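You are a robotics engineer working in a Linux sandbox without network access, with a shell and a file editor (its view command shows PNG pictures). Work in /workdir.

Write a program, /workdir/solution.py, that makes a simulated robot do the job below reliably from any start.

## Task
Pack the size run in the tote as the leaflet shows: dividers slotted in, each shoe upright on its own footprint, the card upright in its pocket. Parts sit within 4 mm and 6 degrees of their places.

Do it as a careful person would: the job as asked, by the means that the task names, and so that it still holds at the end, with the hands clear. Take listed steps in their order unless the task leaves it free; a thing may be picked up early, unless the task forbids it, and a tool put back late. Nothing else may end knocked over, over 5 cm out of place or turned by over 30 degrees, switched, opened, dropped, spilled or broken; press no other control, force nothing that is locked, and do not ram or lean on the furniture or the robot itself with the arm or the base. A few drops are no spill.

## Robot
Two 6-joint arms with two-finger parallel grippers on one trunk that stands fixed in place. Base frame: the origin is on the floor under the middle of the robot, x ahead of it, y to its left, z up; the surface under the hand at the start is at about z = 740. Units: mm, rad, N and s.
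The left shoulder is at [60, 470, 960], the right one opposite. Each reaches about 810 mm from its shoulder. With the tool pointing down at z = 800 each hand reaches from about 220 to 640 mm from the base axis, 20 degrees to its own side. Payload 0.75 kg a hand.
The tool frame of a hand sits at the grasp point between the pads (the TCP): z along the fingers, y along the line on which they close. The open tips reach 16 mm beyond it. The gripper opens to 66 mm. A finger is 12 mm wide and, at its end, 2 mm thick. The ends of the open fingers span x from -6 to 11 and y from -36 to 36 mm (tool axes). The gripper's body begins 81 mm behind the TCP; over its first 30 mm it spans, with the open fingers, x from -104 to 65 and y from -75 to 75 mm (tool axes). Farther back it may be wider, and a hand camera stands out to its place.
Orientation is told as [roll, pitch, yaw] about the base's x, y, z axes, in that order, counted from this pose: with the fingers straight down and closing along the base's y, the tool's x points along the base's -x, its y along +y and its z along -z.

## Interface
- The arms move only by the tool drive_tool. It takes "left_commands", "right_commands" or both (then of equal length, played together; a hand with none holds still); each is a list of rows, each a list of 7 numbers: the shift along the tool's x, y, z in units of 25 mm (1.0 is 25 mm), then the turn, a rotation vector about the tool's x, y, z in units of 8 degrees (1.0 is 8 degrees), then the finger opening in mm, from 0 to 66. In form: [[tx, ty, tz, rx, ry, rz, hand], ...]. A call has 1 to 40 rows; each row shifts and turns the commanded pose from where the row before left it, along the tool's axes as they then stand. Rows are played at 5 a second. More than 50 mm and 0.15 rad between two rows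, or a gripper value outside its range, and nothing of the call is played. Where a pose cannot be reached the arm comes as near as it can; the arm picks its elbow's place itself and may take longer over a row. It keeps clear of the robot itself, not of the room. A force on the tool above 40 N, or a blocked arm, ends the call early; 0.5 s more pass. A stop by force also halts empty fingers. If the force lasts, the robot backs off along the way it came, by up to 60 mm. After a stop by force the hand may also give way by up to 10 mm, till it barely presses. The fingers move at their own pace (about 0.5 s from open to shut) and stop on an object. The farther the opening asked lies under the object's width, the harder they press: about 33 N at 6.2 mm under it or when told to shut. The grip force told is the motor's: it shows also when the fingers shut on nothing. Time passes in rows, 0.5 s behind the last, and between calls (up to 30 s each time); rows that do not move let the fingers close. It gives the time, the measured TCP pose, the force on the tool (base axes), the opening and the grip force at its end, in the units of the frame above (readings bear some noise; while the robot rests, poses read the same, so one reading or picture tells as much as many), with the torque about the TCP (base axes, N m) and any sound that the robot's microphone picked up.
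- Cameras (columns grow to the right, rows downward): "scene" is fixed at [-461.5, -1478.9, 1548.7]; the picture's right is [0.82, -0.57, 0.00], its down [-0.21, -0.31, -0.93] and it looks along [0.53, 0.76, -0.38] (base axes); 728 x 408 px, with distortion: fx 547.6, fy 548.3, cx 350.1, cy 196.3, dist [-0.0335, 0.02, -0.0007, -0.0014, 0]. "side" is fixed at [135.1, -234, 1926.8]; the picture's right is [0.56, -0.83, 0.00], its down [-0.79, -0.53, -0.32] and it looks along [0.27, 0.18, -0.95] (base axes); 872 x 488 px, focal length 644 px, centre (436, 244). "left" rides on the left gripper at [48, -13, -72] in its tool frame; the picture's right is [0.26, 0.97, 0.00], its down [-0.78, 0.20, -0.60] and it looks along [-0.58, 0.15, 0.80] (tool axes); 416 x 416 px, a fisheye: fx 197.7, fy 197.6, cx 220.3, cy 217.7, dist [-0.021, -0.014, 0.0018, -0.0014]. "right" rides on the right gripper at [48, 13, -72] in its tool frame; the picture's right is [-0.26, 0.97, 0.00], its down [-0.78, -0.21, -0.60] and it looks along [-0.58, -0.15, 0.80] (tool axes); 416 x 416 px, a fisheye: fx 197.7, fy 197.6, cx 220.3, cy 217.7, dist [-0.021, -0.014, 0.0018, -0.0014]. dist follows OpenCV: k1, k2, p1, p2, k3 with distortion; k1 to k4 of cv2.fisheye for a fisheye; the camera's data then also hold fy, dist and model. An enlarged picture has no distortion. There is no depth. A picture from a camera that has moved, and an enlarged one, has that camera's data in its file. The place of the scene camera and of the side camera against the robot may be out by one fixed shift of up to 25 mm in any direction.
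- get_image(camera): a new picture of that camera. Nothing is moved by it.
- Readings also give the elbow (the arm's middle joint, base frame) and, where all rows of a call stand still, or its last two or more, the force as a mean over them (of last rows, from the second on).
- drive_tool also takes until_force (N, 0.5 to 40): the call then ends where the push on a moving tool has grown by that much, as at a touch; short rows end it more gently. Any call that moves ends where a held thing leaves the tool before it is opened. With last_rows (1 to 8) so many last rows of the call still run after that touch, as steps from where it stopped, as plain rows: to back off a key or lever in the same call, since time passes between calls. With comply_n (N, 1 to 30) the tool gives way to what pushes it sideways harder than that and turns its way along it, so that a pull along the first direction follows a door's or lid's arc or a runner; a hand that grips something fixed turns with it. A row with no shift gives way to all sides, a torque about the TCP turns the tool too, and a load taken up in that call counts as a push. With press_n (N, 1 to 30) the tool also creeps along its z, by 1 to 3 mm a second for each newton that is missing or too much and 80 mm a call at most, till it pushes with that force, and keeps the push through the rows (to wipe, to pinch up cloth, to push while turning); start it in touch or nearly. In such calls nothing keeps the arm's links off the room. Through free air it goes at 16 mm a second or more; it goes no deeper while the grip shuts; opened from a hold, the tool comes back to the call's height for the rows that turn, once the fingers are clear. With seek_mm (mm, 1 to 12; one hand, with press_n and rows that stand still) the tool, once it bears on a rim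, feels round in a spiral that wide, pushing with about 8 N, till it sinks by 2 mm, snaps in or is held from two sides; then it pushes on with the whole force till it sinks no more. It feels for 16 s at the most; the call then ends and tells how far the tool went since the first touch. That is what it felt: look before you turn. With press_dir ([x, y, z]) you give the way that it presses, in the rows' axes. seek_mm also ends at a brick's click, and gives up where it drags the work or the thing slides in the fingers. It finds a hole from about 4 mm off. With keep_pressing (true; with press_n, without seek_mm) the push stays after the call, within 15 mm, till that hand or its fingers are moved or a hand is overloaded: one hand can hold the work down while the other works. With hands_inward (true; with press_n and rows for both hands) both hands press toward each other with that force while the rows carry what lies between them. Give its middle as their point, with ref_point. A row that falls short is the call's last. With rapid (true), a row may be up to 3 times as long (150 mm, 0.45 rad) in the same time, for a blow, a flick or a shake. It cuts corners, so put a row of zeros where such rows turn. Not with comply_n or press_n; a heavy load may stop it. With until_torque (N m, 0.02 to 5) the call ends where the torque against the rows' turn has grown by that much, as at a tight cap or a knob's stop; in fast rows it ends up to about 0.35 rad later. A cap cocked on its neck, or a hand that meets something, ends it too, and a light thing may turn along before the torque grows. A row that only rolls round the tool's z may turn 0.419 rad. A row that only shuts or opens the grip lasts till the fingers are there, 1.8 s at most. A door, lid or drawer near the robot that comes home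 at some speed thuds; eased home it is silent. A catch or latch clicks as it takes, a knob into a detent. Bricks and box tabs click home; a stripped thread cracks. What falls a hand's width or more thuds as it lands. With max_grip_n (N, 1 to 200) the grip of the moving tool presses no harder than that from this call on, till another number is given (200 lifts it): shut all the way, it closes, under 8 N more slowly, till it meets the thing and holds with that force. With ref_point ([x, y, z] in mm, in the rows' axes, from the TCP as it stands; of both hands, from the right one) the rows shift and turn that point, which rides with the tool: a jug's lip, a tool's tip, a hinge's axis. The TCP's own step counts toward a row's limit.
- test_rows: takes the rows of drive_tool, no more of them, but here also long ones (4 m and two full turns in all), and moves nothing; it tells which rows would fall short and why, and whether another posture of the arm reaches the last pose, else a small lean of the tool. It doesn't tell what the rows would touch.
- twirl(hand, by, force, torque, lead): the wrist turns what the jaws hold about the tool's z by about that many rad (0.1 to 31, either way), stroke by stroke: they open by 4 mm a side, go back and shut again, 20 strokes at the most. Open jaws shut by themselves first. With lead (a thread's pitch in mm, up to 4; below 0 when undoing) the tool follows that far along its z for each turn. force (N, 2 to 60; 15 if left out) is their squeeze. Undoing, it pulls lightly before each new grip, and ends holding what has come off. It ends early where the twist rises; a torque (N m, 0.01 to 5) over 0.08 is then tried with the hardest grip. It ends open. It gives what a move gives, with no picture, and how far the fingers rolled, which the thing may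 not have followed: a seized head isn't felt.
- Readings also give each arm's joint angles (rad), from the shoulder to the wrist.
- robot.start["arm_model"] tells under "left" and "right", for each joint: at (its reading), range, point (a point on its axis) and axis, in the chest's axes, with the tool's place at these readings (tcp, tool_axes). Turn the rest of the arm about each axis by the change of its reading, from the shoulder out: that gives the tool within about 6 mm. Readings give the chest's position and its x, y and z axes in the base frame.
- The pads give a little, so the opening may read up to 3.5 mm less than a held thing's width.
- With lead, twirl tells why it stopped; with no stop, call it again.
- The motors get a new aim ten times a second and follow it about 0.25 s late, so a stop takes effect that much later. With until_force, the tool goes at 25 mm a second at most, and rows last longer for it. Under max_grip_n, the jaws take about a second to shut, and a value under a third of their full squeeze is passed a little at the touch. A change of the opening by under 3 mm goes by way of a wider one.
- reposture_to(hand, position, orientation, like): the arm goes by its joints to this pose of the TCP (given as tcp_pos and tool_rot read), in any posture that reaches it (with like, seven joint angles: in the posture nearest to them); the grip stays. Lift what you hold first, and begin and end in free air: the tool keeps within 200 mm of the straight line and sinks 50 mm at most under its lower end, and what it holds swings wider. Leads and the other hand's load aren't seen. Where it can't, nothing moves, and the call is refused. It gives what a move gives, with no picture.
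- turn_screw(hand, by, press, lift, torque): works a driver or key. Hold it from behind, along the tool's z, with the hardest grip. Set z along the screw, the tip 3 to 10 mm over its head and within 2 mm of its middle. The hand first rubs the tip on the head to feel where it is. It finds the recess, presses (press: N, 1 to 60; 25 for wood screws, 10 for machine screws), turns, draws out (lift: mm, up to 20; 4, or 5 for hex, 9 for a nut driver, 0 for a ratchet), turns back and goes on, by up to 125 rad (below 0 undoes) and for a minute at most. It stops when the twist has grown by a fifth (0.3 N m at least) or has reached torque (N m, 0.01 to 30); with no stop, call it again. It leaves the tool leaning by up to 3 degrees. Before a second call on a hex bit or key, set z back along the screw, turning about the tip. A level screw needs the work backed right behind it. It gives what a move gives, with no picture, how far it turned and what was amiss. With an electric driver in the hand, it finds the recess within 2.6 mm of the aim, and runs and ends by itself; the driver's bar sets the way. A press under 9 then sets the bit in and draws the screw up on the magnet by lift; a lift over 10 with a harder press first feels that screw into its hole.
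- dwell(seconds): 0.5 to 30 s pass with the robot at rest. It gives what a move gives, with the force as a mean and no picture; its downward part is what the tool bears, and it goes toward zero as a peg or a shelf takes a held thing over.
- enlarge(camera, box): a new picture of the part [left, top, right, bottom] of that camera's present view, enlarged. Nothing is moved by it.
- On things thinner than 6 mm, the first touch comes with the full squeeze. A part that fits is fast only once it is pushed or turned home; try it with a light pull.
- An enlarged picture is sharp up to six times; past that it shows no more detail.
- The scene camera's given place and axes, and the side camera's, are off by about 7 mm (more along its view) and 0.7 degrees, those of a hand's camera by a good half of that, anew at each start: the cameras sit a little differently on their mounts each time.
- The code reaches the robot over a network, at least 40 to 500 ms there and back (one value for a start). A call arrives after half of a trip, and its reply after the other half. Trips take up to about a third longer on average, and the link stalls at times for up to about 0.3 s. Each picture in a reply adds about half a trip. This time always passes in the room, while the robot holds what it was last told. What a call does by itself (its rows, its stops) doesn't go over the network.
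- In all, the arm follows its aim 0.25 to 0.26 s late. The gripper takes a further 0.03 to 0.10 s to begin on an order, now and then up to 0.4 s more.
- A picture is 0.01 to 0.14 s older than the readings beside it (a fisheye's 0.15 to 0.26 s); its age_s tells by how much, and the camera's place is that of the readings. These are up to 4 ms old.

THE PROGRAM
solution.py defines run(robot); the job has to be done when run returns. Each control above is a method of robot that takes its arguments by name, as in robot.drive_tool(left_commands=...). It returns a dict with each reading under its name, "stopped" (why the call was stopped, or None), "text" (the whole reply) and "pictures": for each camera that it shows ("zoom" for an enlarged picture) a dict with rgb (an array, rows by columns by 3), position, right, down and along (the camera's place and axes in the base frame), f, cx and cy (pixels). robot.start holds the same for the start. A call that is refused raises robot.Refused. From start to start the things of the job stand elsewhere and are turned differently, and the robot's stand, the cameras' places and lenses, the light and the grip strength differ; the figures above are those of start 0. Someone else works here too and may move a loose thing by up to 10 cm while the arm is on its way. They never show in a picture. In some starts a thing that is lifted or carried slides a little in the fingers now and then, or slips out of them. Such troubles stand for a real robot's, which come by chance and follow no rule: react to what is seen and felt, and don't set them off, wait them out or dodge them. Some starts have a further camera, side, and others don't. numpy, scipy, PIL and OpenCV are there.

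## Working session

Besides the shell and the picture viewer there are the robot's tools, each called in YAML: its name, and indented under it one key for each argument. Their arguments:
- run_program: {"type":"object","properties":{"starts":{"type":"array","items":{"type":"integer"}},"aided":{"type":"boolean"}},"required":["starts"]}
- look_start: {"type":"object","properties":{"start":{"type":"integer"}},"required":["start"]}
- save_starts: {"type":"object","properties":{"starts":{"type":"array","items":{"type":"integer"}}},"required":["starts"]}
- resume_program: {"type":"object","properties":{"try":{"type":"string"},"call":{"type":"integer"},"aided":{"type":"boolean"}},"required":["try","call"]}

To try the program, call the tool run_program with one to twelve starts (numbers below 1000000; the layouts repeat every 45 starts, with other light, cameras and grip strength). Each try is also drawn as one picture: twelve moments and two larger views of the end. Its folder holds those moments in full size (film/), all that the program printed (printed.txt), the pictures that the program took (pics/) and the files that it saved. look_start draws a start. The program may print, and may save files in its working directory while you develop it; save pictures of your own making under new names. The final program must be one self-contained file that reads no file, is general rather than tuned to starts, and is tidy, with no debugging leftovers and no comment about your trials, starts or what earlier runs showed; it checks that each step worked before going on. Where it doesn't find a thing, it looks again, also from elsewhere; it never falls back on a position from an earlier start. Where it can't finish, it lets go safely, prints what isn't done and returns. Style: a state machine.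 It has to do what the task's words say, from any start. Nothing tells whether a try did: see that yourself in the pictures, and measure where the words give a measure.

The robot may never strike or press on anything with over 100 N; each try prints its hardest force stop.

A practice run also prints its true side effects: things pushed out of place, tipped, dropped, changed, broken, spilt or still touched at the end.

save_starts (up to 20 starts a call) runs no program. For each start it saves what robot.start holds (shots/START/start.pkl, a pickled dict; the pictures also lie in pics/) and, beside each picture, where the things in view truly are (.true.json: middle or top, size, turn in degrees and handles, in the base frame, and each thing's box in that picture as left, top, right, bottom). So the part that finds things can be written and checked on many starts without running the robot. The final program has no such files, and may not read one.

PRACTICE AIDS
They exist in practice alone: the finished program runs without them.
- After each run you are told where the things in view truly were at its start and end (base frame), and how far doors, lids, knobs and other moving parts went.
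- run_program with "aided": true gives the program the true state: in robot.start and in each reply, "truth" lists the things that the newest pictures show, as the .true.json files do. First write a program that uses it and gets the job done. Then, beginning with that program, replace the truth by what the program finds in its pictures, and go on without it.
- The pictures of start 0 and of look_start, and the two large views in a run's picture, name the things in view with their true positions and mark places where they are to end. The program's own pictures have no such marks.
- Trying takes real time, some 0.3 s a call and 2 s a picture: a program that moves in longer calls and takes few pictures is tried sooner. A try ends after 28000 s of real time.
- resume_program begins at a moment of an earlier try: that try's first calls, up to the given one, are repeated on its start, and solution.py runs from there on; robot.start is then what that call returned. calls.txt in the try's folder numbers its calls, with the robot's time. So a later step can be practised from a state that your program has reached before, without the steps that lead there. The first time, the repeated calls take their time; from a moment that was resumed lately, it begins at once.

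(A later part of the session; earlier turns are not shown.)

```bash
cd /workdir; cat dev/src/50_arm.py dev/src/60_bench.py
```

```text
# ---------------------------------------------------------------- an arm

UPPER_ARM, UPPER_BEND, FOREARM, WRIST = 305.85, 0.1959, 300.0, 199.8
REACH, SPARE = 603.0, 6.0                   # of the wrist from the shoulder; what plans leave for corrections
JOINT_LIMITS = np.array([(-2.9, -1.7, 0.3, -2.9, 0.25, -2.95), (2.9, 1.15, 2.95, 2.9, 2.1, 2.95)])
OPEN = 66.0
UP = np.array([0.0, 0.0, 1.0])
FINGERTIPS = shift(-3, 0, -12)              # the tool, from the point where the pads meet a thing


def links(joints):
    """The poses of the elbow, the wrist and the tool, from the shoulder."""
    elbow = turn_z(joints[0]) @ turn_y(joints[1] + UPPER_BEND) @ shift(z=UPPER_ARM) @ turn_y(joints[2] - UPPER_BEND)
    wrist = elbow @ shift(z=FOREARM) @ turn_z(joints[3]) @ turn_y(joints[4])
    return elbow, wrist, wrist @ turn_z(joints[5]) @ shift(z=WRIST)


def joints_for(tools):
    """The joint angles that bring the tool nearest to poses from the shoulder, and what reach it lacks."""
    x, y, z = np.moveaxis(tools[..., :3, 3] - WRIST * tools[..., :3, 2], -1, 0)
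    distance = np.sqrt(x * x + y * y + z * z)
    bend = np.arccos((np.clip(distance, 50, REACH) ** 2 - UPPER_ARM ** 2 - FOREARM ** 2) / (2 * UPPER_ARM * FOREARM))
    waist = np.arctan2(y, x)
    upper = np.arccos(z / distance) - np.arctan2(FOREARM * np.sin(bend), UPPER_ARM + FOREARM * np.cos(bend))
    c, s, cf, sf = (f(angle)[..., None] for angle in (waist, upper + bend) for f in (np.cos, np.sin))
    x, y, z = np.moveaxis(tools[..., :3, :3], -2, 0)
    x, y = c * x + s * y, c * y - s * x
    x, z = cf * x - sf * z, sf * x + cf * z
    joints = [waist, upper - UPPER_BEND, bend + UPPER_BEND, np.arctan2(y[..., 2], x[..., 2]),
              np.arccos(np.clip(z[..., 2], -1, 1)), np.arctan2(z[..., 1], -z[..., 0])]
    return np.stack(joints, -1), distance - REACH


def aim_for(joints, senses):
    """The command at which the soft joints, turning in these senses, come to rest at these angles."""
    lever = np.hypot(*links(joints)[1][:2, 3]) / 1000
    sag, friction = np.array([(0, 2.2 * lever, 0.55, 0, 0, 0), (0.06, 1.7 * lever, 0.48, 0.2, 0.2, 0.13)]) * DEG
    return joints - sag + senses * friction


def steps_between(path):
    """The shift and turn, in the tool's axes, from each set of joint angles to the next."""
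    poses = [links(joints)[2] for joints in path]
    return np.array([to_vector(inverse(a) @ b) for a, b in zip(poses, poses[1:])])


def aslant(tool, height):
    """The pose, shifted aside so that tilted fingers that are this much higher still pass the thing between them."""
    closing = tool[:3, 1]
    return shift(*-closing[:2] * closing[2] * min(height, 25) / max(1 - closing[2] ** 2, 0.2)) @ tool


def camera_pose(picture):
    axes = np.array([picture["right"], picture["down"], picture["along"]]).T
    return frame(Rotation.from_matrix(axes).as_matrix(), picture["position"])


class Arm:
    """One arm with its camera. Its joints and poses are the true ones, as far as it is calibrated."""

    # How far the shoulder, the joints' zeros and the camera's mount may be from where they are told.
    DOUBT = np.r_[spread((60, 60, 20), (1, 1, 10)), np.full(6, 3 * DEG), spread(6, 0.7)]

    def __init__(self, robot, side, pair, floor):
        self.robot, self.side, self.sign = robot, side, 1 if side == "left" else -1
        self.pair = pair
        self.told_shoulder = shift(60, 470 * self.sign, 960)
        self.rough_shoulder = floor @ self.told_shoulder
        self.errors, self.sightings = np.zeros(18), []
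        self.note(robot.start)
        self.aim, self.senses, self.opening = self.readings, np.ones(6), OPEN
        self.bias, self.at_rest = np.zeros(6), True
        picture = robot.start["pictures"][side]
        self.told_mount = inverse(self.told_shoulder @ links(self.readings)[2]) @ camera_pose(picture)
        self.lens = View(picture, np.eye(4), 1)
        self.balances = []
        self.load = self.hold = None
        self.width, self.slipped = 0.0, False

    # where it is

    def note(self, reply):
        turned = [self.sign * -1, 1, 1, self.sign * -1, 1, self.sign * -1]
        self.readings = np.array(reply[self.side + "_joint angles"])[[0, 1, 3, 4, 5, 6]] * turned
        self.gap, self.force = reply[self.side + "_finger_gap"], np.array(reply[self.side + "_ft_force"])

    @property
    def shoulder(self):
        return self.rough_shoulder @ from_vector(self.errors[:6])

    @property
    def joints(self):
        return self.readings + self.errors[6:12]

    @property
    def limits(self):
        return JOINT_LIMITS + self.errors[6:12]

    @property
    def mount(self):
        return self.told_mount @ from_vector(self.errors[12:])

    @property
    def tool(self):
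        return self.shoulder @ links(self.joints)[2]

    def nearest(self, tool):
        return joints_for(inverse(self.shoulder) @ tool)[0]

    def allows(self, joints):
        return (joints == np.clip(joints, *self.limits)).all(-1)

    def strain(self, tools):
        """What it costs to work at these poses: a stretched arm is unsteady."""
        joints, lack = joints_for(inverse(self.shoulder) @ tools)
        return np.where((lack < -SPARE) & self.allows(joints), (np.maximum(lack + 50, 0) / 38) ** 2, np.inf)

    def reaches(self, tools):
        return self.strain(tools) < np.inf

    def limbs(self, joints=None, gap=None):
        """The arm as bodies, the two fingers first."""
        joints, gap = self.joints if joints is None else joints, self.gap if gap is None else gap
        shoulder = self.shoulder
        elbow, _, tool = (shoulder @ pose for pose in links(joints))
        return [Body(FINGER, tool @ shift(y=gap / 2)), Body(OTHER_FINGER, tool @ shift(y=-gap / 2)),
                Body(PALM, tool), Body(FOREARM_MESH, elbow),
                Body(UPPER_ARM_MESH, shoulder @ turn_z(joints[0]) @ turn_y(joints[1]))]

    def carried(self, joints=None):
        """What the hand holds, as a list of bodies."""
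        tool = self.shoulder @ links(self.joints if joints is None else joints)[2]
        return [Body(self.load.mesh, tool @ self.hold)] if self.load else []

    def calibrate(self):
        """Fits the errors to the sightings of the tote; returns by how many sigmas each is missed."""
        def misses(errors):
            shoulder, mount = self.rough_shoulder @ from_vector(errors[:6]), self.told_mount @ from_vector(errors[12:])
            return np.concatenate([
                weight @ to_vector(inverse(camera) @ shoulder @ links(readings + errors[6:12])[2] @ mount)
                for readings, camera, weight in self.sightings] + [errors / self.DOUBT])

        result = least_squares(misses, self.errors, x_scale=self.DOUBT, max_nfev=4)
        self.errors = result.x
        return np.linalg.norm(result.fun[:-18].reshape(-1, 6), axis=1)

    # moving

    def take_command(self):
        """Commands the pose that was read at the start, so that the aim is known from here on."""
        position, orientation, like = (list(self.robot.start[f"{self.side}_{name}"])
                                       for name in ("tcp_pos", "tool_rot", "joint angles"))
        with contextlib.suppress(self.robot.Refused):
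            self.note(self.robot.reposture_to(hand=self.side, position=position, orientation=orientation, like=like))

    def follow(self, path, opening=None, pace=40, rest=0):
        """Goes through these joint angles, by pace mm a row at most."""
        self.opening = self.opening if opening is None else opening
        aims, readings = [self.aim], self.readings
        for goal in path:
            change = (goal - self.errors[6:12] - readings) * self.senses
            readings = np.where((change < -0.1 * DEG) | (change > 0), goal - self.errors[6:12], readings)
            self.senses = np.where(change < -0.1 * DEG, -self.senses, self.senses)
            aim = aim_for(readings, self.senses) + self.bias
            steps = steps_between(np.linspace(aims[-1], aim, 9)).reshape(-1, 2, 3)
            count = int(8 * (np.linalg.norm(steps, axis=2) / (pace, pace / 330)).max()) + 1
            aims += list(np.linspace(aims[-1], aim, count + 1)[1:])
        aims += aims[-1:] * rest
        for first in range(0, len(aims) - 1, 40):
            batch = aims[first:first + 41]
            rows = [row + [float(self.opening)] for row in (steps_between(batch) / spread(25, 8)).tolist()]
            reply = self.robot.drive_tool(**{self.side + "_commands": rows})
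            for arm in self.pair:
                arm.note(reply)
            self.at_rest = False
            self.aim = self.readings if reply["stopped"] or "the commanded pose" in reply["text"] else batch[-1]
            if reply["stopped"]:
                self.slipped = "left the tool" in reply["stopped"] and self.gap < 1
                raise Trouble(f"the {self.side} arm was stopped: {reply['stopped']}")
        self.bias = (self.bias + self.aim - aim_for(self.readings, self.senses)) / 2

    def slide(self, *tools, **options):
        """Goes from pose to pose in straight lines."""
        path = []
        for start, end in zip((self.tool,) + tools, tools):
            step = to_vector(inverse(start) @ end)
            count = int(np.linalg.norm(step / spread(12, 6))) + 1
            path += [self.nearest(start @ from_vector(step * part / count)) for part in range(1, count + 1)]
        return self.follow(path, **options)

    def grip(self, opening):
        self.follow([], min(opening, OPEN), rest=2)
        self.bias = np.zeros(6)

    def feels(self):
        """Whether the gap between the shut fingers suits what they are to hold."""
        return self.gap > 0.7 * self.width - 1.5 and not self.slipped

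    def seize(self, part, pose, grasp):
        """Shuts the fingers on the part, which is at this pose."""
        self.grip(0)
        LOG('  gap', self.gap, round(grasp.width, 1), round(grasp.span, 1))
        self.width, self.slipped = grasp.width, False
        if not self.feels():
            raise Trouble(f"the fingers have missed the {part.name}")
        if self.gap > grasp.span + 4:
            raise Trouble(f"the fingers have caught more than the {part.name}")
        self.load, self.hold = part, inverse(self.tool @ inverse(grasp.pose) @ grasp.held) @ pose

    def let_go(self):
        """Opens the fingers a little and draws them off."""
        self.load = None
        self.grip(self.gap + 10)
        self.slide(shift(z=25) @ aslant(self.tool, 25), pace=20)

    @property
    def foot(self):
        """The ends of the load's underside, or else the fingertips, in the tool's axes."""
        if self.load:
            return apply(self.hold, [(self.load.half, 0, 0), (-self.load.half, 0, 0)])
        return apply(inverse(FINGERTIPS), [(0, 25, 0), (0, -25, 0)])

    def stray(self, tool):
        """How far the foot is aside from where this pose would put it."""
        return np.linalg.norm((apply(self.tool, self.foot) - apply(tool, self.foot))[:, :2], axis=1).max()

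    def eased(self, tool):
        """The pose, leaned a little about the foot so that the big, sticky joints need not go sideways."""
        pivot = apply(tool, self.foot).mean(0)
        wrist, wanted = (apply(pose, (0, 0, -WRIST)) for pose in (self.tool, tool))
        turn = np.clip(np.cross(UP, wrist - wanted) / (wanted[2] - pivot[2]), -DEG, DEG)
        return from_vector(np.r_[pivot, turn]) @ shift(*-pivot) @ tool

    def above(self, tool):
        return (apply(self.tool, self.foot) - apply(tool, self.foot))[:, 2].mean()

    def ease_to(self, tool, height):
        self.slide(self.eased(shift(z=height) @ tool))

    def settle(self, tool, tolerance, tries=5):
        """Brings the foot within the tolerance over or under where this pose would put it."""
        height = self.above(tool)
        for _ in range(tries):
            if self.stray(tool) < tolerance:
                return
            self.ease_to(tool, height)
            LOG('    settle', round(self.stray(tool), 1), round(self.above(tool), 1), self.force)

    def lower(self, tool, step, tolerance=np.inf, slack=3):
        """Goes down to the pose in steps, within the tolerance of its line.

        It backs off from what it meets, unless no more than the slack is left to go.
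        """
        def line(height):
            return tool if self.load else aslant(tool, height)

        rebuffs = 0
        for _ in range(40):
            if self.above(tool) < 1.2:
                return
            self.settle(line(self.above(tool)), tolerance)
            above = max(self.above(tool), 1)
            height = above - above / np.ceil(above / step)
            self.ease_to(line(height), height)
            lag = self.above(tool) - height
            LOG('    lower', round(height), 'stray', round(self.stray(line(height)), 1), 'lag', round(lag, 1), self.force, self.gap)
            if lag > 1.5 and self.force[2] > max(7, 15 - 2 * lag):
                if self.above(tool) < slack:
                    return
                rebuffs, self.bias = rebuffs + 1, np.zeros(6)
                self.ease_to(line(height), self.above(tool) + 5)
                if rebuffs == 3:
                    break
                self.settle(line(height), 1.0)
        raise Trouble(f"the {self.side} hand meets something on its way down")

    def rise(self, height):
        """Goes straight up till the hand and its load are at least this high."""
        for _ in range(3):
            lack = height - min(body.points[:, 2].min() for body in self.limbs()[:3] + self.carried())
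            if lack > 0:
                self.slide(shift(z=lack + 5) @ self.tool, pace=20)

    # looking

    def look(self, points=None):
        """A view from the hand's camera, enlarged to these points if that gains anything."""
        if not all(arm.at_rest for arm in self.pair):
            reply = self.robot.dwell(seconds=0.5)
            for arm in self.pair:
                arm.note(reply)
                arm.at_rest = True
        pose = self.tool @ self.mount
        region = None
        if points is not None:
            pixels = self.lens.pixels(apply(inverse(pose), points))
            middle, half = (pixels.min(0) + pixels.max(0)) / 2, np.ptp(pixels, axis=0).max() / 2 + 6
            if np.linalg.norm(np.abs(middle - self.lens.centre) + half) < 0.95 * self.lens.f:
                region = np.r_[middle - half, middle + half].round().tolist()
        if region:
            picture = self.robot.enlarge(camera=self.side, box=region)["pictures"]["zoom"]
        else:
            picture = self.robot.get_image(camera=self.side)["pictures"][self.side]
        return View(picture, pose, np.median(self.balances, 0) if self.balances else grey_balance(picture["rgb"]))


# ---------------------------------------------------------------- the bench: room to move, and looking

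DOWN = np.diag([-1.0, 1.0, -1.0, 1.0])      # the tool, pointing down and closing along y
CRUISE = 88.0                               # over all that stands on the table
LEAFLET = joined([box(180 + top / 2, 480, -280, 185, 0, top, ANY) for top in range(40, 281, 40)])
BACK_WALL = box(430, 600, -1000, 1000, 0, 900, ANY)
TRUNK = box(-300, 119, -630, 630, -220, -132, ANY)      # from the chest
SIGHT = unit(np.array([0.0, -0.3, 1.0]))    # the middle of what the fingers leave free of a picture
ATTITUDES = np.array([turn_z(yaw * DEG) @ turn_y(pitch * DEG) @ turn_x(roll * DEG) @ DOWN
                      for yaw in range(0, 360, 15) for pitch in (-40, -25, -10, 5, 20) for roll in (-25, 0, 25)])


class Relief:
    """The height of the bodies over each spot of the table, widened by a margin."""

    PITCH, CORNER = 2.0, np.array([-700.0, -1000.0])

    def __init__(self, bodies, margin):
        self.heights = np.zeros((1000, 650), np.float32)
        triangles = np.vstack([body.points[body.mesh.faces] for body in bodies])
        triangles = triangles[np.argsort(triangles[:, :, 2].max(1))]
        for corners, top in zip(self.cells(triangles), triangles[:, :, 2].max(1)):
            cv2.fillConvexPoly(self.heights, corners, float(top))
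        width = 2 * round(margin / self.PITCH) + 1
        self.heights = cv2.dilate(self.heights, cv2.getStructuringElement(cv2.MORPH_ELLIPSE, (width, width)))

    def cells(self, points):
        return np.rint((points[..., :2] - self.CORNER) / self.PITCH).astype(np.int32)

    def under(self, points):
        cells = np.clip(self.cells(points), 0, (649, 999))
        return self.heights[cells[..., 1], cells[..., 0]]

    def clearance(self, points):
        return (points[..., 2] - self.under(points)).min(-1)


class Bench:
    """The arms and the things on the table."""

    def __init__(self, robot):
        self.arms = []
        self.arms += [Arm(robot, side, self.arms, shift(-470, 0, -TABLE)) for side in ("left", "right")]
        self.tote = Body(TOTE, np.eye(4))
        self.things, self.tote_lost, self.headroom = [self.tote], False, CRUISE

    def other(self, arm):
        return self.arms[arm is self.arms[0]]

    def standing(self, *but):
        """The things whose place is known and that no hand holds."""
        but = but + tuple(arm.load for arm in self.arms)
        return [thing for thing in self.things if thing.pose is not None and thing not in but]

    def in_tote(self, pose):
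        return (np.abs((inverse(self.tote.pose) @ pose)[:2, 3]) < (HALF_LENGTH + 8, HALF_WIDTH)).all()

    @property
    def chest(self):
        left, right = (arm.shoulder[:3, 3] for arm in self.arms)
        return shift(*(left + right) / 2) @ turn_z(np.arctan2(right[0] - left[0], left[1] - right[1]))

    def surroundings(self):
        return [Body(LEAFLET, np.eye(4)), Body(BACK_WALL, np.eye(4)), Body(TRUNK, self.chest)]

    def airspace(self, arm, drops):
        """A test of whether the arm and its load are clear of everything at given joint angles.

        The other arm counts where it is when it has gone down by each of the drops. An arm that
        is too near to something may stay as near for the first part of its way.
        """
        relief, other = Relief(self.standing() + self.surroundings(), 10), self.other(arm)
        points = cloud(other.limbs() + other.carried(), 15)
        neighbour = cKDTree(np.vstack([points - UP * drop for drop in drops]))

        def margins(joints):
            points = cloud(arm.limbs(joints, OPEN)[:4] + arm.carried(joints), 15)
            return np.array([points[:, 2].min() - self.headroom + 6, relief.clearance(points) - 5,
                             neighbour.query(points, distance_upper_bound=22)[0].min() - 22])

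        present = np.minimum(margins(arm.joints) - 1, 0)
        return lambda joints: (margins(joints) > present * (np.abs(joints - arm.joints).sum() < 0.5)).all()

    def route(self, arm, goal, free):
        """Joint angles that lead through free air to the goal, or None."""
        def leg(a, b):
            return all(free(joints) for joints in np.linspace(a, b, int(np.abs(b - a).sum() / 0.12) + 3)[1:-1])

        start = arm.joints
        if leg(start, goal):
            return [goal]
        for rise, fold in itertools.product((0.12, 0.3, 0.55), (0, 0.3, 0.6)):
            tuck = np.array([0, -rise - 0.6 * fold, fold, 0, rise - 0.4 * fold, 0])
            for via in ([(start + goal) / 2 + tuck], [start + tuck, goal + tuck]):
                path = [start, *np.clip(via, *arm.limits), goal]
                if all(map(free, path[1:-1])) and all(map(leg, path, path[1:])):
                    return path[1:]
        return None

    def travel(self, arm, goals, opening=None, drops=(0,)):
        """Takes the arm to the first of these joint angles to which the way is free."""
        free = self.airspace(arm, drops)
        for goal in itertools.islice(filter(free, filter(arm.allows, goals)), 8):
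            path = self.route(arm, goal, free)
            if path:
                return arm.follow(path, opening, pace=30 if arm.load else 47)
        raise NoWay(f"the {arm.side} arm finds no free way")

    def park(self, arm):
        """Draws the arm back, out of the other arm's way."""
        if arm.sign * (arm.shoulder[1, 3] - arm.tool[1, 3]) > 130:
            self.travel(arm, [np.array([waist * arm.sign, -0.2, 1.9, 0, 1.4, arm.joints[5] * 0.7])
                              for waist in (-0.1, 0.3, 0.7)])

    def viewpoints(self, arm, target, distances):
        """Joint angles from which the arm's camera sees the target, and the directions to the camera."""
        tools = np.repeat(ATTITUDES, len(distances), 0)
        cameras = tools @ arm.mount
        directions = -cameras[:, :3, :3] @ SIGHT
        tools[:, :3, 3] = target + directions * np.tile(distances, len(ATTITUDES))[:, None] - cameras[:, :3, 3]
        good = arm.reaches(tools) & (tools[:, 2, 3] > self.headroom + 25)
        return arm.nearest(tools[good]), directions[good]

    def face(self, arm, target, direction, distances):
        """Moves the arm so that it looks at the target, as nearly from this direction as it can."""
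        joints, directions = self.viewpoints(arm, target, distances)
        cost = np.linalg.norm(directions - unit(direction), axis=1) + 0.04 * np.abs(joints - arm.joints).sum(1)
        self.travel(arm, joints[np.argsort(cost)], OPEN, (0, 45, 90) if self.other(arm).load else (0,))

    def look(self, arm, points=None):
        view = arm.look(points)
        view.covers = arm.limbs()[:2] + self.other(arm).limbs()
        return view

    def view_of(self, target, direction, distances, points=None):
        """A view of the target from the nearer arm."""
        arm = min(self.arms, key=lambda arm: np.linalg.norm(arm.shoulder[:3, 3] - target))
        self.park(self.other(arm))
        self.face(arm, target, direction, distances)
        return self.look(arm, points)

    def views_of(self, stations, distances, points=None):
        """Views from those of the stations that can be reached; each is a target and the slant of the view."""
        views = []
        for target, slant in stations:
            with contextlib.suppress(NoWay):
                views.append(self.view_of(np.array(target), np.r_[slant, 1], distances, points))
        return views

    def close_views(self, spot):
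        """Enlarged views of the spot from three sides."""
        return self.views_of([(spot, slant) for slant in ((0, 0), (-0.4, 0.5), (-0.4, -0.5))],
                             [270, 330], spot + lattice((-110, 110), [0]))

    @property
    def landmarks(self):
        """The tote with the dividers that are seated in it."""
        return [self.tote] + [thing for thing in self.standing()
                              if thing.mesh in (LONG_DIVIDER, CROSS_DIVIDER) and thing.packed]

    def anchor(self, view, others):
        """Corrects the view's pose by what it shows of the tote."""
        fit = Fit([view], self.landmarks, others, spread(1.0, 0.2), (4, 2, 1.2), view.pose)
        LOG('    anchor', round(fit.quality, 2), fit.matched, fit.vector / spread(1, 1))
        if fit.quality > 0.3 and fit.matched > 40:
            view.pose = inverse(fit.motion) @ view.pose
            view.covers = moved(view.covers, inverse(fit.motion) @ view.covers[0].pose)

    def follow_tote(self, views, others):
        """Brings the tote's pose up to date, if the views show enough of it."""
        fit = refine(views, self.landmarks, others, spread((3, 3, 0.01), (0.001, 0.001, 1)))
        LOG('    tote', round(fit.quality, 2), fit.matched, fit.vector / spread(1, 1))
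        if fit.quality < 0.25 and fit.expected > 250:
            self.tote_lost = True
            raise Trouble("the tote is not where it was")
        if fit.quality > 0.55 and fit.matched > 150:
            self.move_tote(fit.pose)

    def move_tote(self, pose):
        move([thing for thing in self.standing() if self.in_tote(thing.pose)], level(pose))

    def tie(self, views, others):
        """Makes the views and the tote's pose agree."""
        self.follow_tote(views, others)
        for view in views:
            self.anchor(view, others)

    def look_with_both(self, arm, points):
        """A view from this arm, and one of the points from the other arm, both tied to the tote."""
        views = [self.look(arm), self.look(self.other(arm), points)]
        self.tie(views, self.standing() + arm.carried())
        return views

    def seek_tote(self, view, width, turns):
        """The Fit of the tote with all that is in it, within width and these turns of where it is expected."""
        group = [thing for thing in self.standing() if self.in_tote(thing.pose)]
        poses = [self.tote.pose @ turn_z(turn * DEG) for turn in turns]
        fits = [Fit([view], moved(group, pose), [], spread(20, 5), (14, 9, 5, 3, 2, 1.5))
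                for pose in distinct(search([view], group, [], poses, width, width // 8 + 1), 2, 0)]
        fit = max(fits, key=lambda fit: fit.quality)
        LOG('sight', round(fit.quality, 2), fit.matched, to_vector(fit.pose) / spread(1, 1), view=view, bodies=[Body(TOTE, fit.pose)])
        return fit if fit.quality > 0.5 and fit.matched > 100 else None

    def views_round_tote(self, arm):
        """Takes the arm from place to place over the tote, and yields a view from each."""
        self.park(self.other(arm))
        for x, y in ((0, 0), (-60, 100), (-60, -100), (60, 0)):
            self.face(arm, apply(self.tote.pose, (x, y, 0)), np.array([-0.4, 0.4 * arm.sign, 1]), [430])
            yield self.look(arm)

    def regain_tote(self, arm):
        for view in self.views_round_tote(arm):
            fit = self.seek_tote(view, 128, range(-24, 25, 8))
            if fit:
                self.move_tote(fit.pose)
                self.tote_lost = False
                return
        raise Trouble("the tote is not to be found")

    # calibration

    def learn(self, arm, view, width, turns):
        """Learns about the arm from where its view shows the tote; returns whether it does."""
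        fit = self.seek_tote(view, width, turns)
        if fit is None:
            return False
        if not arm.sightings:
            arm.rough_shoulder = inverse(level(fit.pose)) @ arm.rough_shoulder
        view.pose = inverse(fit.pose) @ view.pose
        fit = Fit([view], [self.tote], [], spread(20, 5), (1.5,), view.pose)
        doubt = inverse(fit.information + fit.prior) + np.diag(spread(0.4, 0.08) ** 2)
        weight = np.linalg.cholesky(inverse(doubt)).T
        arm.sightings.append((arm.readings, inverse(fit.motion) @ view.pose, weight))
        arm.balances.append(view.floor_balance(self.tote))
        misses = arm.calibrate()
        LOG('  misses', arm.side, misses.max().round(1), arm.errors / np.r_[spread(1, 1), [DEG] * 6, spread(1, 1)])
        if misses.max() > 7:
            raise Trouble("the sightings of the tote do not agree")
        return True

    def calibrate(self, arm):
        """Looks at the tote in very different postures and fits the arm's errors to what it sees."""
        arm.sightings = []
        if not any(self.learn(arm, view, 240, range(-24, 25, 8)) for view in self.views_round_tote(arm)):
            raise Trouble("the tote is not to be found")
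        joints, directions = self.viewpoints(arm, np.array([-20, 20 * arm.sign, 0]), [250, 350, 450])
        joints = joints[directions[:, 2] > 0.62]
        for _ in range(16):
            seen = np.array([sighting[0] for sighting in arm.sightings] + [arm.readings])
            novelty = np.linalg.norm((joints[:, None] - seen) * (3, 2, 2, 1.5, 1.5, 0.7), axis=2).min(1)
            self.travel(arm, joints[np.argsort(-novelty)])
            self.learn(arm, self.look(arm), *((64, (-6, 0, 6)) if len(arm.sightings) < 4 else (0, (0,))))
            if len(arm.sightings) == 10:
                return
        raise Trouble(f"the {arm.side} camera does not see the tote well enough")

    def confirm(self, arm):
        """Makes sure that the tote still stands where this arm has seen it."""
        if not any(self.learn(arm, view, 0, (0,)) for view in self.views_round_tote(arm)):
            raise Trouble("the tote is not where it was")
```

```bash
cd /workdir; cat dev/src/70_plan.py
```

```text
# ---------------------------------------------------------------- planning

BACK_OFF = shift(z=-55)                     # of a hand from a board that the other one holds
LEG_COST = 2.5                              # of one more regrasp, against the costs of awkward grasps
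FINGER_ROOM = box(-45, 5, -50, 50, 0, 60, ANY)      # round a shoe that is yet to be taken
WORKTOP = np.array([(-220, -630), (195, 630)])      # the part of the table on which shoes may be put down
# Where the largest shoe can be held when it has fallen. Each is x, y, z; the slope and the roll of the hold;
# its width and its cost; and the middle and the range of its pitches.
SHOE_HOLDS = [
    (-20, 0, 46, 0, 0, 48, 0, 30, 60),      # across the collar,
    (-44, 0, 32, 0, 0, 49, 1, 90, 90),      # the heel,
    (-22, 0, 12, 0, 0, 52, 1, 180, 60),     # the waist
    (60, 0, 16, 0, 0, 54, 3, -90, 90),      # and the toe;
    (48, 9, 22, 10, 90, 38, 1, 0, 45),      # from the sole to the top;
    (27, 7, 27, 10, 90, 50, 1.5, 0, 45),
    (-43, 17, 30, 0, 90, 55, 2, 0, 45),
    (62, 7, 20, 5, 90, 30, 3.5, 0, 45),
    (-28, 20.5, 49, 0, 0, 7, 2.2, 0, 30)]   # by a side wall
# A grasp: the tool's pose in the part's frame and the gap between the fingers as they meet the part; the same
# when the part has settled in them; and a cost.
GRASP = [("pose", float, (4, 4)), ("span", float), ("held", float, (4, 4)), ("width", float), ("cost", float)]
FINGER_POINTS = np.vstack([FINGER.cloud(25), FINGER.cloud(3)[FINGER.cloud(3)[:, 2] > -25]])
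HAND_POINTS = np.vstack([FINGER_POINTS, apply(MIRROR, FINGER_POINTS), PALM.cloud(25)])


def hand_cloud(gap):
    """Points on the hand, for one gap between the fingers or for each of many."""
    sides = np.repeat((0.5, -0.5, 0), [len(FINGER_POINTS)] * 2 + [len(PALM.cloud(25))])
    return HAND_POINTS + np.multiply.outer(gap, sides)[..., None] * (0, 1, 0)


def grasp_table(holds, flip_cost=0):
    """Grasps for these holds: each a pose with z toward the hand, a width, a cost, and costs by pitch and by roll."""
    rows = []
    for spot, width, cost, pitches, rolls in holds:
        for pitch, roll, flip in itertools.product(pitches, rolls, (0, 1)):
            pose = spot @ turn_y(-pitch * DEG) @ turn_x(roll * DEG) @ DOWN @ turn_z(flip * np.pi) @ FINGERTIPS
            rows.append((pose, width, pose, width, cost + pitches[pitch] + rolls[roll] + flip * flip_cost))
    return np.rec.array(rows, GRASP)


def varied(grasps, mesh):
    """The grasps, also begun askew or off centre, for where there is little room."""
    rows = []
    for grasp, roll in itertools.product(grasps, range(-39, 40, 13)):
        pose = grasp.pose @ inverse(FINGERTIPS) @ turn_x(roll * DEG) @ FINGERTIPS
        x, y, z = apply(inverse(pose), mesh.cloud(4)).T
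        y = y[(z < 16) & (np.abs(x - 3) < 10 - 0.3 * z) & (np.abs(y) < 0.7 * grasp.width + 8)]
        if np.ptp(y) < OPEN - 3 and (abs(roll) < 30 or grasp.width < 10):
            cost = grasp.cost + abs(roll) / 9 + abs(np.ptp(y) - grasp.width) / 5
            rows += [(pose @ shift(y=(y.min() + y.max()) / 2 + offset), np.ptp(y), grasp.held, grasp.width,
                      cost + abs(offset) / 2) for offset in (0, -3, 3)]
    return np.rec.array(rows, GRASP)


def tumbled(pose):
    return lean(pose) > 7 * DEG or pose[2, 3] > FLOOR + 6


class Part(Body):
    """A thing to be packed; its place is given in the tote. It keeps its failed legs, and where it was put down."""

    def __init__(self, name, mesh, material, place):
        super().__init__(mesh)
        self.name, self.material, self.place, self.half = name, material, place, mesh.points[:, 0].max()
        self.packed, self.placings, self.failures, self.stops = False, 0, [], []
        self.stand = self.lost_at = None

    @property
    def fallen(self):
        return isinstance(self, Shoe) and self.pose is not None and tumbled(self.pose)


class Board(Part):
    """A divider or the card. It fits either way round, and waits in a slot of a stand."""

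    turns, drops = (np.eye(4), turn_z(np.pi)), (0,)
    play = spread((1, 1, 3), (0.3, 1, 0.3))

    def __init__(self, name, mesh, material, place, depth, stand, slot):
        super().__init__(name, mesh, material, place)
        self.stand, self.slot = stand, shift(0, slot * RACK_PITCH, STAND_FLOOR)
        offsets = [x for x in (0, 14, 26, 45, 70, 100) if x < self.half and (x or mesh is not LONG_DIVIDER)]
        pitches = {pitch: (pitch / 40) ** 2 for pitch in range(-60, 61, 10)}
        thickness = np.ptp(mesh.points[:, 1])
        self.grasps = grasp_table([(shift(x, 0, BOARD_HEIGHT - depth), thickness, (x / 60) ** 2, pitches, {0: 0})
                                   for x in sorted({*offsets, *(-x for x in offsets)})])

    def error(self, tote):
        """0 if both its lower corners are down in their slots, else infinite."""
        corners = apply(inverse(tote.pose @ self.place) @ self.pose, [(self.half, 0, 0), (-self.half, 0, 0)])
        seated = np.abs(corners[:, 1]).max() < 4 and corners[:, 2].max() < 3 + self.half / 42
        return 0 if seated and lean(self.pose) < 6 * DEG else np.inf


class Shoe(Part):
    """Where slanting fingers have no room in a cell, they let go one of the drops over its floor."""

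    turns, drops = (np.eye(4),), (0, 3, 6, 10)
    play = spread((4, 4, 0.3), (0.2, 0.2, 3))

    def __init__(self, index):
        colour, scale = index // 2, SHOE_SCALES[index // 2]
        name = f"{('left', 'right')[index % 2]} {('pink', 'yellow', 'green', 'red')[colour]} shoe"
        super().__init__(name, SHOES[index], colour, cell(index) @ shift(-0.5))
        rolls = {roll: (roll / 7) ** 2 for roll in range(-12, 13, 4)}
        by_collar = [(shift(min(-20, 0.4 * pitch - 12) * scale, 0, 62 * scale - depth), 48 * scale, cost,
                      {pitch: (pitch / (30 if pitch > 0 else 18)) ** 2}, rolls)
                     for depth, cost in ((13, 0), (9, 0.5), (6, 1.4)) for pitch in range(-40, 56, 5)]
        by_wall = [(shift((pitch / 5 - 30) * scale, y * scale, 49 * scale), 7 * scale, 3.5,
                    {pitch: (pitch / 18) ** 2}, {0: 0}) for y in (-20.5, 20.5) for pitch in range(-20, 41, 10)]
        self.grasps = grasp_table(by_collar + by_wall, 0.45)
        self.rescue_grasps = grasp_table(
            [(shift(x * scale, side * y * scale, z * scale) @ turn_y(slope * DEG) @ turn_x(-side * roll * DEG),
              width * scale, cost, {middle + by: (by / reach) ** 2 for by in range(-reach, reach + 1, 15)}, {0: 0})
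             for x, y, z, slope, roll, width, cost, middle, reach in SHOE_HOLDS for side in {1, -1 if y else 1}])

    def error(self, tote):
        """How far it is from its place, as a share of what the task allows."""
        return (apart(level(tote.pose @ self.place), level(self.pose)) / (4, 6)).max() if not self.fallen else np.inf


class Leg:
    """An arm takes a part by a grasp and brings it to a goal, given in the tote; with a taker, to the other hand."""

    def __init__(self, part, arm, grasp, margin, goal):
        self.part, self.arm, self.grasp, self.goal = part, arm, grasp, goal
        self.opening = min(grasp.span + margin, OPEN)
        self.taker = self.source = self.stand = None
        self.tries = 0


class Planner:
    """Finds the cheapest way for a part from where it is to its place, among these obstacles."""

    def __init__(self, bench, part, obstacles, rescue=False):
        self.bench, self.part, self.obstacles = bench, part, obstacles
        self.grasps = varied(part.rescue_grasps, part.mesh) if rescue else part.grasps
        self.relief = Relief(obstacles + bench.surroundings(), 0)
        self.goals = [(bench.tote.pose @ part.place @ turn @ shift(z=drop), drop / 2.5)
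                      for turn in part.turns for drop in part.drops]
        self.costs = np.array([self.grasps.cost + LEG_COST] * 2)
        for leg in part.failures:
            difference = (((self.grasps.pose - leg.grasp.pose) / (0.6, 0.6, 0.6, 20)) ** 2).sum((1, 2))
            self.costs[bench.arms.index(leg.arm)] += 1.5 * np.exp(-difference)

    def tools(self, pose):
        """Per grasp: the tool as it takes the part from where it is, or as it holds it at any other pose."""
        return pose @ (self.grasps.pose if pose is self.part.pose else self.grasps.held)

    def effort(self, pose):
        """Per arm and grasp: what it costs to take the part from this pose, or to leave it there."""
        tools = np.array([shift(), shift(z=CRUISE + 4)])[:, None] @ self.tools(pose)
        slant = 1 + tools[0, :, 2, 2]
        grounded = (tools[0, :, 2, :3] @ PALM.points.T).min(1) + tools[0, :, 2, 3] < 4
        strain = np.array([arm.strain(tools).max(0) for arm in self.bench.arms]) + 5 * slant * self.part.fallen
        return np.float32(np.where(grounded | (slant > 0.57), np.inf, strain + self.costs / 2))

    def keep(self, choice):
        self.grasps, self.costs = self.grasps[choice], self.costs[:, choice]

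    def in_cell(self, pose):
        return self.bench.in_tote(pose) and not self.part.fallen

    def crowding(self, pose):
        """Per grasp: 0 if the fingers have room to open with the part at this pose, 1 if barely, else infinite.

        To take a part, they may also wedge their way in where only their tips have room, at a high cost.
        """
        tools, room, least = self.tools(pose), {}, np.inf
        for margin in (0, 6) if self.in_cell(pose) else (0, 6, 11, 17, 24):
            hand = hand_cloud(np.minimum(self.grasps.span + margin, OPEN + 4))
            points = hand @ tools[:, :3, :3].transpose(0, 2, 1) + tools[:, None, :3, 3]
            room[margin] = least = np.minimum(least, points[..., 2] - self.relief.under(points))
        tips = room[6][:, HAND_POINTS[:, 2] > 10].min(1) > 2
        lack = np.where(tips & (pose is self.part.pose), np.maximum(-room[6].min(1), 0), np.inf)
        narrow = room[0 if self.in_cell(pose) else 11]
        return np.select([least.min(1) > 0, narrow.min(1) > 0, lack < 20], [0, 1, 3 + lack / 2], np.inf)

    def leg(self, arm, grasp, source, goal):
        crowding = 0 if source is None else 2 if self.in_cell(source) else self.crowding(source)[grasp]
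        return Leg(self.part, self.bench.arms[arm], self.grasps[grasp], {0: 21, 1: 10}.get(crowding, 8),
                   inverse(self.bench.tote.pose) @ goal)

    def table_spots(self):
        """Poses on the table at which a shoe can be put down for a regrasp, and has not been yet."""
        rooms = [Body(FINGER_ROOM, body.pose) for body in self.obstacles if isinstance(body, Shoe) and not body.packed]
        relief, spots = Relief(self.obstacles + rooms, 12), {}
        places = itertools.product(range(150, -181, -30), range(615, 214, -20), (1, -1))
        for (x, y, side), yaw in itertools.product(places, range(0, 360, 30)):
            pose = shift(x, self.bench.tote.pose[1, 3] + y * side) @ turn_z(yaw * DEG)
            points = apply(pose, self.part.mesh.points)[:, :2]
            if (points == np.clip(points, *WORKTOP)).all() and not relief.under(points).any():
                spots[x // 90, y // 80, side, yaw] = pose
        return [pose for pose in spots.values() if all(apart(pose, stop).max() > 15 for stop in self.part.stops)]

    def empty_cells(self):
        cells = [self.bench.tote.pose @ cell(index) for index in range(8)]
        return [pose for pose in cells if self.relief.under(apply(pose, SHOES[0].points)).max() < 2 * FLOOR]

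    def by_relays(self, spots, ends=None):
        """The cost and the first leg of the best way via these spots.

        The ends are other goals. Each has one cost, or a cost per arm and grasp for taking the part on from there.
        """
        ends = ends or self.goals
        poses, count = [self.part.pose] + spots + [pose for pose, _ in ends], 1 + len(spots)
        effort, checked = np.array([self.effort(pose) for pose in poses]), set()
        while True:
            remaining = np.float32([np.inf] * count + [(again + cost).min() if np.ndim(cost) else cost
                                                       for (_, cost), again in zip(ends, effort[count:])])
            for _ in range(3):
                onward = effort + remaining[:, None, None]
                total = effort[:count] + onward.min(0)
                remaining[1:count] = total[1:].min((1, 2))
            if total[0].min() == np.inf:
                return np.inf, None
            stops, grasps = [0], []
            while stops[-1] < count:
                grasps.append(divmod(total[stops[-1]].argmin(), len(self.grasps)))
                stops.append(onward[:, grasps[-1][0], grasps[-1][1]].argmin())
            if checked.issuperset(stops):
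                return total[0].min(), self.leg(*grasps[0], poses[0], poses[stops[1]])
            for stop in set(stops) - checked:
                effort[stop] += self.crowding(poses[stop])
            checked.update(stops)

    def by_hand_over(self, limit):
        """The cost and the leg of the best way through the air from hand to hand, if it is under the limit."""
        take, *leave = (self.effort(pose) + self.crowding(pose) + self.costs / 2 + LEG_COST / 4
                        for pose in [self.part.pose] + [goal for goal, _ in self.goals])
        ways = sorted((take[giver, first] + leave[goal][1 - giver, second], giver, first, second, goal)
                      for giver, first in np.argwhere(take < limit) for goal in range(len(leave))
                      for second in np.flatnonzero(leave[goal][1 - giver] < limit))
        hand, grasps = hand_cloud(24), self.grasps.pose
        tree = cKDTree(hand)
        for cost, giver, first, second, goal in itertools.takewhile(lambda way: way[0] < limit, ways):
            if tree.query(apply(inverse(grasps[first]) @ grasps[second], hand), distance_upper_bound=20)[0].min() > 20:
                taker = self.leg(1 - giver, second, None, self.goals[goal][0])
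                meeting = self.meeting(self.bench.arms[giver], grasps[first], taker)
                if meeting is not None:
                    leg = self.leg(giver, first, self.part.pose, meeting)
                    leg.taker = taker
                    return cost, leg
        return np.inf, None

    def meeting(self, giver, grasp, taker):
        """A pose in the air at which both hands can hold the part, or None."""
        middle = self.bench.chest[:3, 3]
        relief = Relief(self.obstacles + self.bench.surroundings(), 14)
        found = []
        for x, y, z, yaw in itertools.product((300, 380), (0, -70, 70), (130, 190), range(0, 360, 30)):
            pose = shift(middle[0] + x, middle[1] + y, z) @ turn_z(yaw * DEG)
            holds = [(giver, pose @ grasp), (taker.arm, pose @ taker.grasp.pose)]
            if all(arm.reaches(np.array([tool, tool @ BACK_OFF])).all() for arm, tool in holds):
                joints = np.array([arm.nearest(tool) for arm, tool in holds])
                found.append((((joints - (0, 0, 1.5, 0, 1.2, 0)) ** 2 @ (1, 1, 1, 1, 1, 0.3)).sum(), pose, joints))
        for _, pose, joints in sorted(found, key=lambda entry: entry[0])[:12]:
            one, two = (cloud(arm.limbs(angles)[2:4], 15) for arm, angles in zip((giver, taker.arm), joints))
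            if cKDTree(one).query(two)[0].min() > 24 and relief.clearance(np.vstack([one, two])) > 20:
                return pose
        return None

    def best(self):
        direct = self.by_relays([])
        if direct[0] < 2.4 * LEG_COST:
            return direct
        if isinstance(self.part, Shoe):
            return self.by_relays(self.table_spots() + self.empty_cells())
        return min(direct, self.by_hand_over(direct[0]), key=lambda way: way[0])

    def rescue(self):
        """The leg that sets a fallen or remote shoe on a free spot: to settle on its sole, or else on its side."""
        self.keep(self.effort(self.part.pose).min(0) < np.inf)
        if not len(self.grasps):
            return None
        taking = (self.effort(self.part.pose) + self.costs / 2).min(0) + self.crowding(self.part.pose)
        self.keep(np.argsort(taking)[:100])
        spots, cramped = self.table_spots(), Relief(self.obstacles, 45)
        spots = [(spot, abs(spot[1, 3]) / 300 + 1.5 * cramped.under(apply(spot, self.part.mesh.points)).any())
                 for spot in spots[::len(spots) // 400 + 1]]
        ends = []
        for roll, pitch in [*itertools.product((0, -15, 15, -29, 29, -38, 38), (0, -22, 22)),
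                            *itertools.product((95, -95, 125, -125), (0,))]:
            attitude = turn_y(pitch * DEG) @ turn_x(roll * DEG)
            attitude[2, 3] = 2 - apply(attitude, self.part.mesh.points)[:, 2].min()
            cost = min((roll / 15) ** 2, abs(roll) / 5) + (pitch / 15) ** 2
            ends += [(spot @ attitude, cost + more) for spot, more in spots]
        cost, leg = self.by_relays([], ends)
        LOG('  righting', self.part.name, round(float(cost), 1), len(spots))
        return leg

    def ahead_of(self, earlier):
        """The leg, if any, by which a shoe had better cross over before the earlier ones fill their cells."""
        bench = self.bench
        later = Planner(bench, self.part, bench.standing(self.part, *earlier)
                        + [Body(part.mesh, bench.tote.pose @ part.place) for part in earlier])
        if_left = np.inf if bench.in_tote(self.part.pose) else later.best()[0]
        if if_left < 4 * LEG_COST:
            return None
        arrival = np.min([later.effort(goal) + later.crowding(goal) + cost for goal, cost in self.goals], 0)
        spots = self.table_spots()
        ends = [(spot, arrival) for spot in spots] + [(goal, cost + 6 * LEG_COST) for goal, cost in self.goals]
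        cost, leg = self.by_relays(spots + self.empty_cells(), ends)
        LOG('  ahead', self.part.name, round(float(if_left), 1), round(float(cost), 1))
        return leg if cost < if_left - 0.5 else None


def next_leg(bench, waiting):
    """The leg to be done now, for the parts that are still to be packed, in their order; None if there is no way."""
    def planner(part, rescue=False):
        return Planner(bench, part, bench.standing(part), rescue)

    def legs():
        yield from (planner(part, True).rescue() for part in waiting if part.fallen)
        for index, part in enumerate(waiting):
            if index and isinstance(waiting[0], Shoe) and isinstance(part, Shoe) and part.pose is not None:
                if 3 < part.error(bench.tote) < np.inf:
                    yield planner(part).ahead_of(waiting[:index])
        yield planner(waiting[0]).best()[1]
        if isinstance(waiting[0], Shoe) and not bench.in_tote(waiting[0].pose):
            yield planner(waiting[0], True).rescue()

    return next(filter(None, legs()), None)
```

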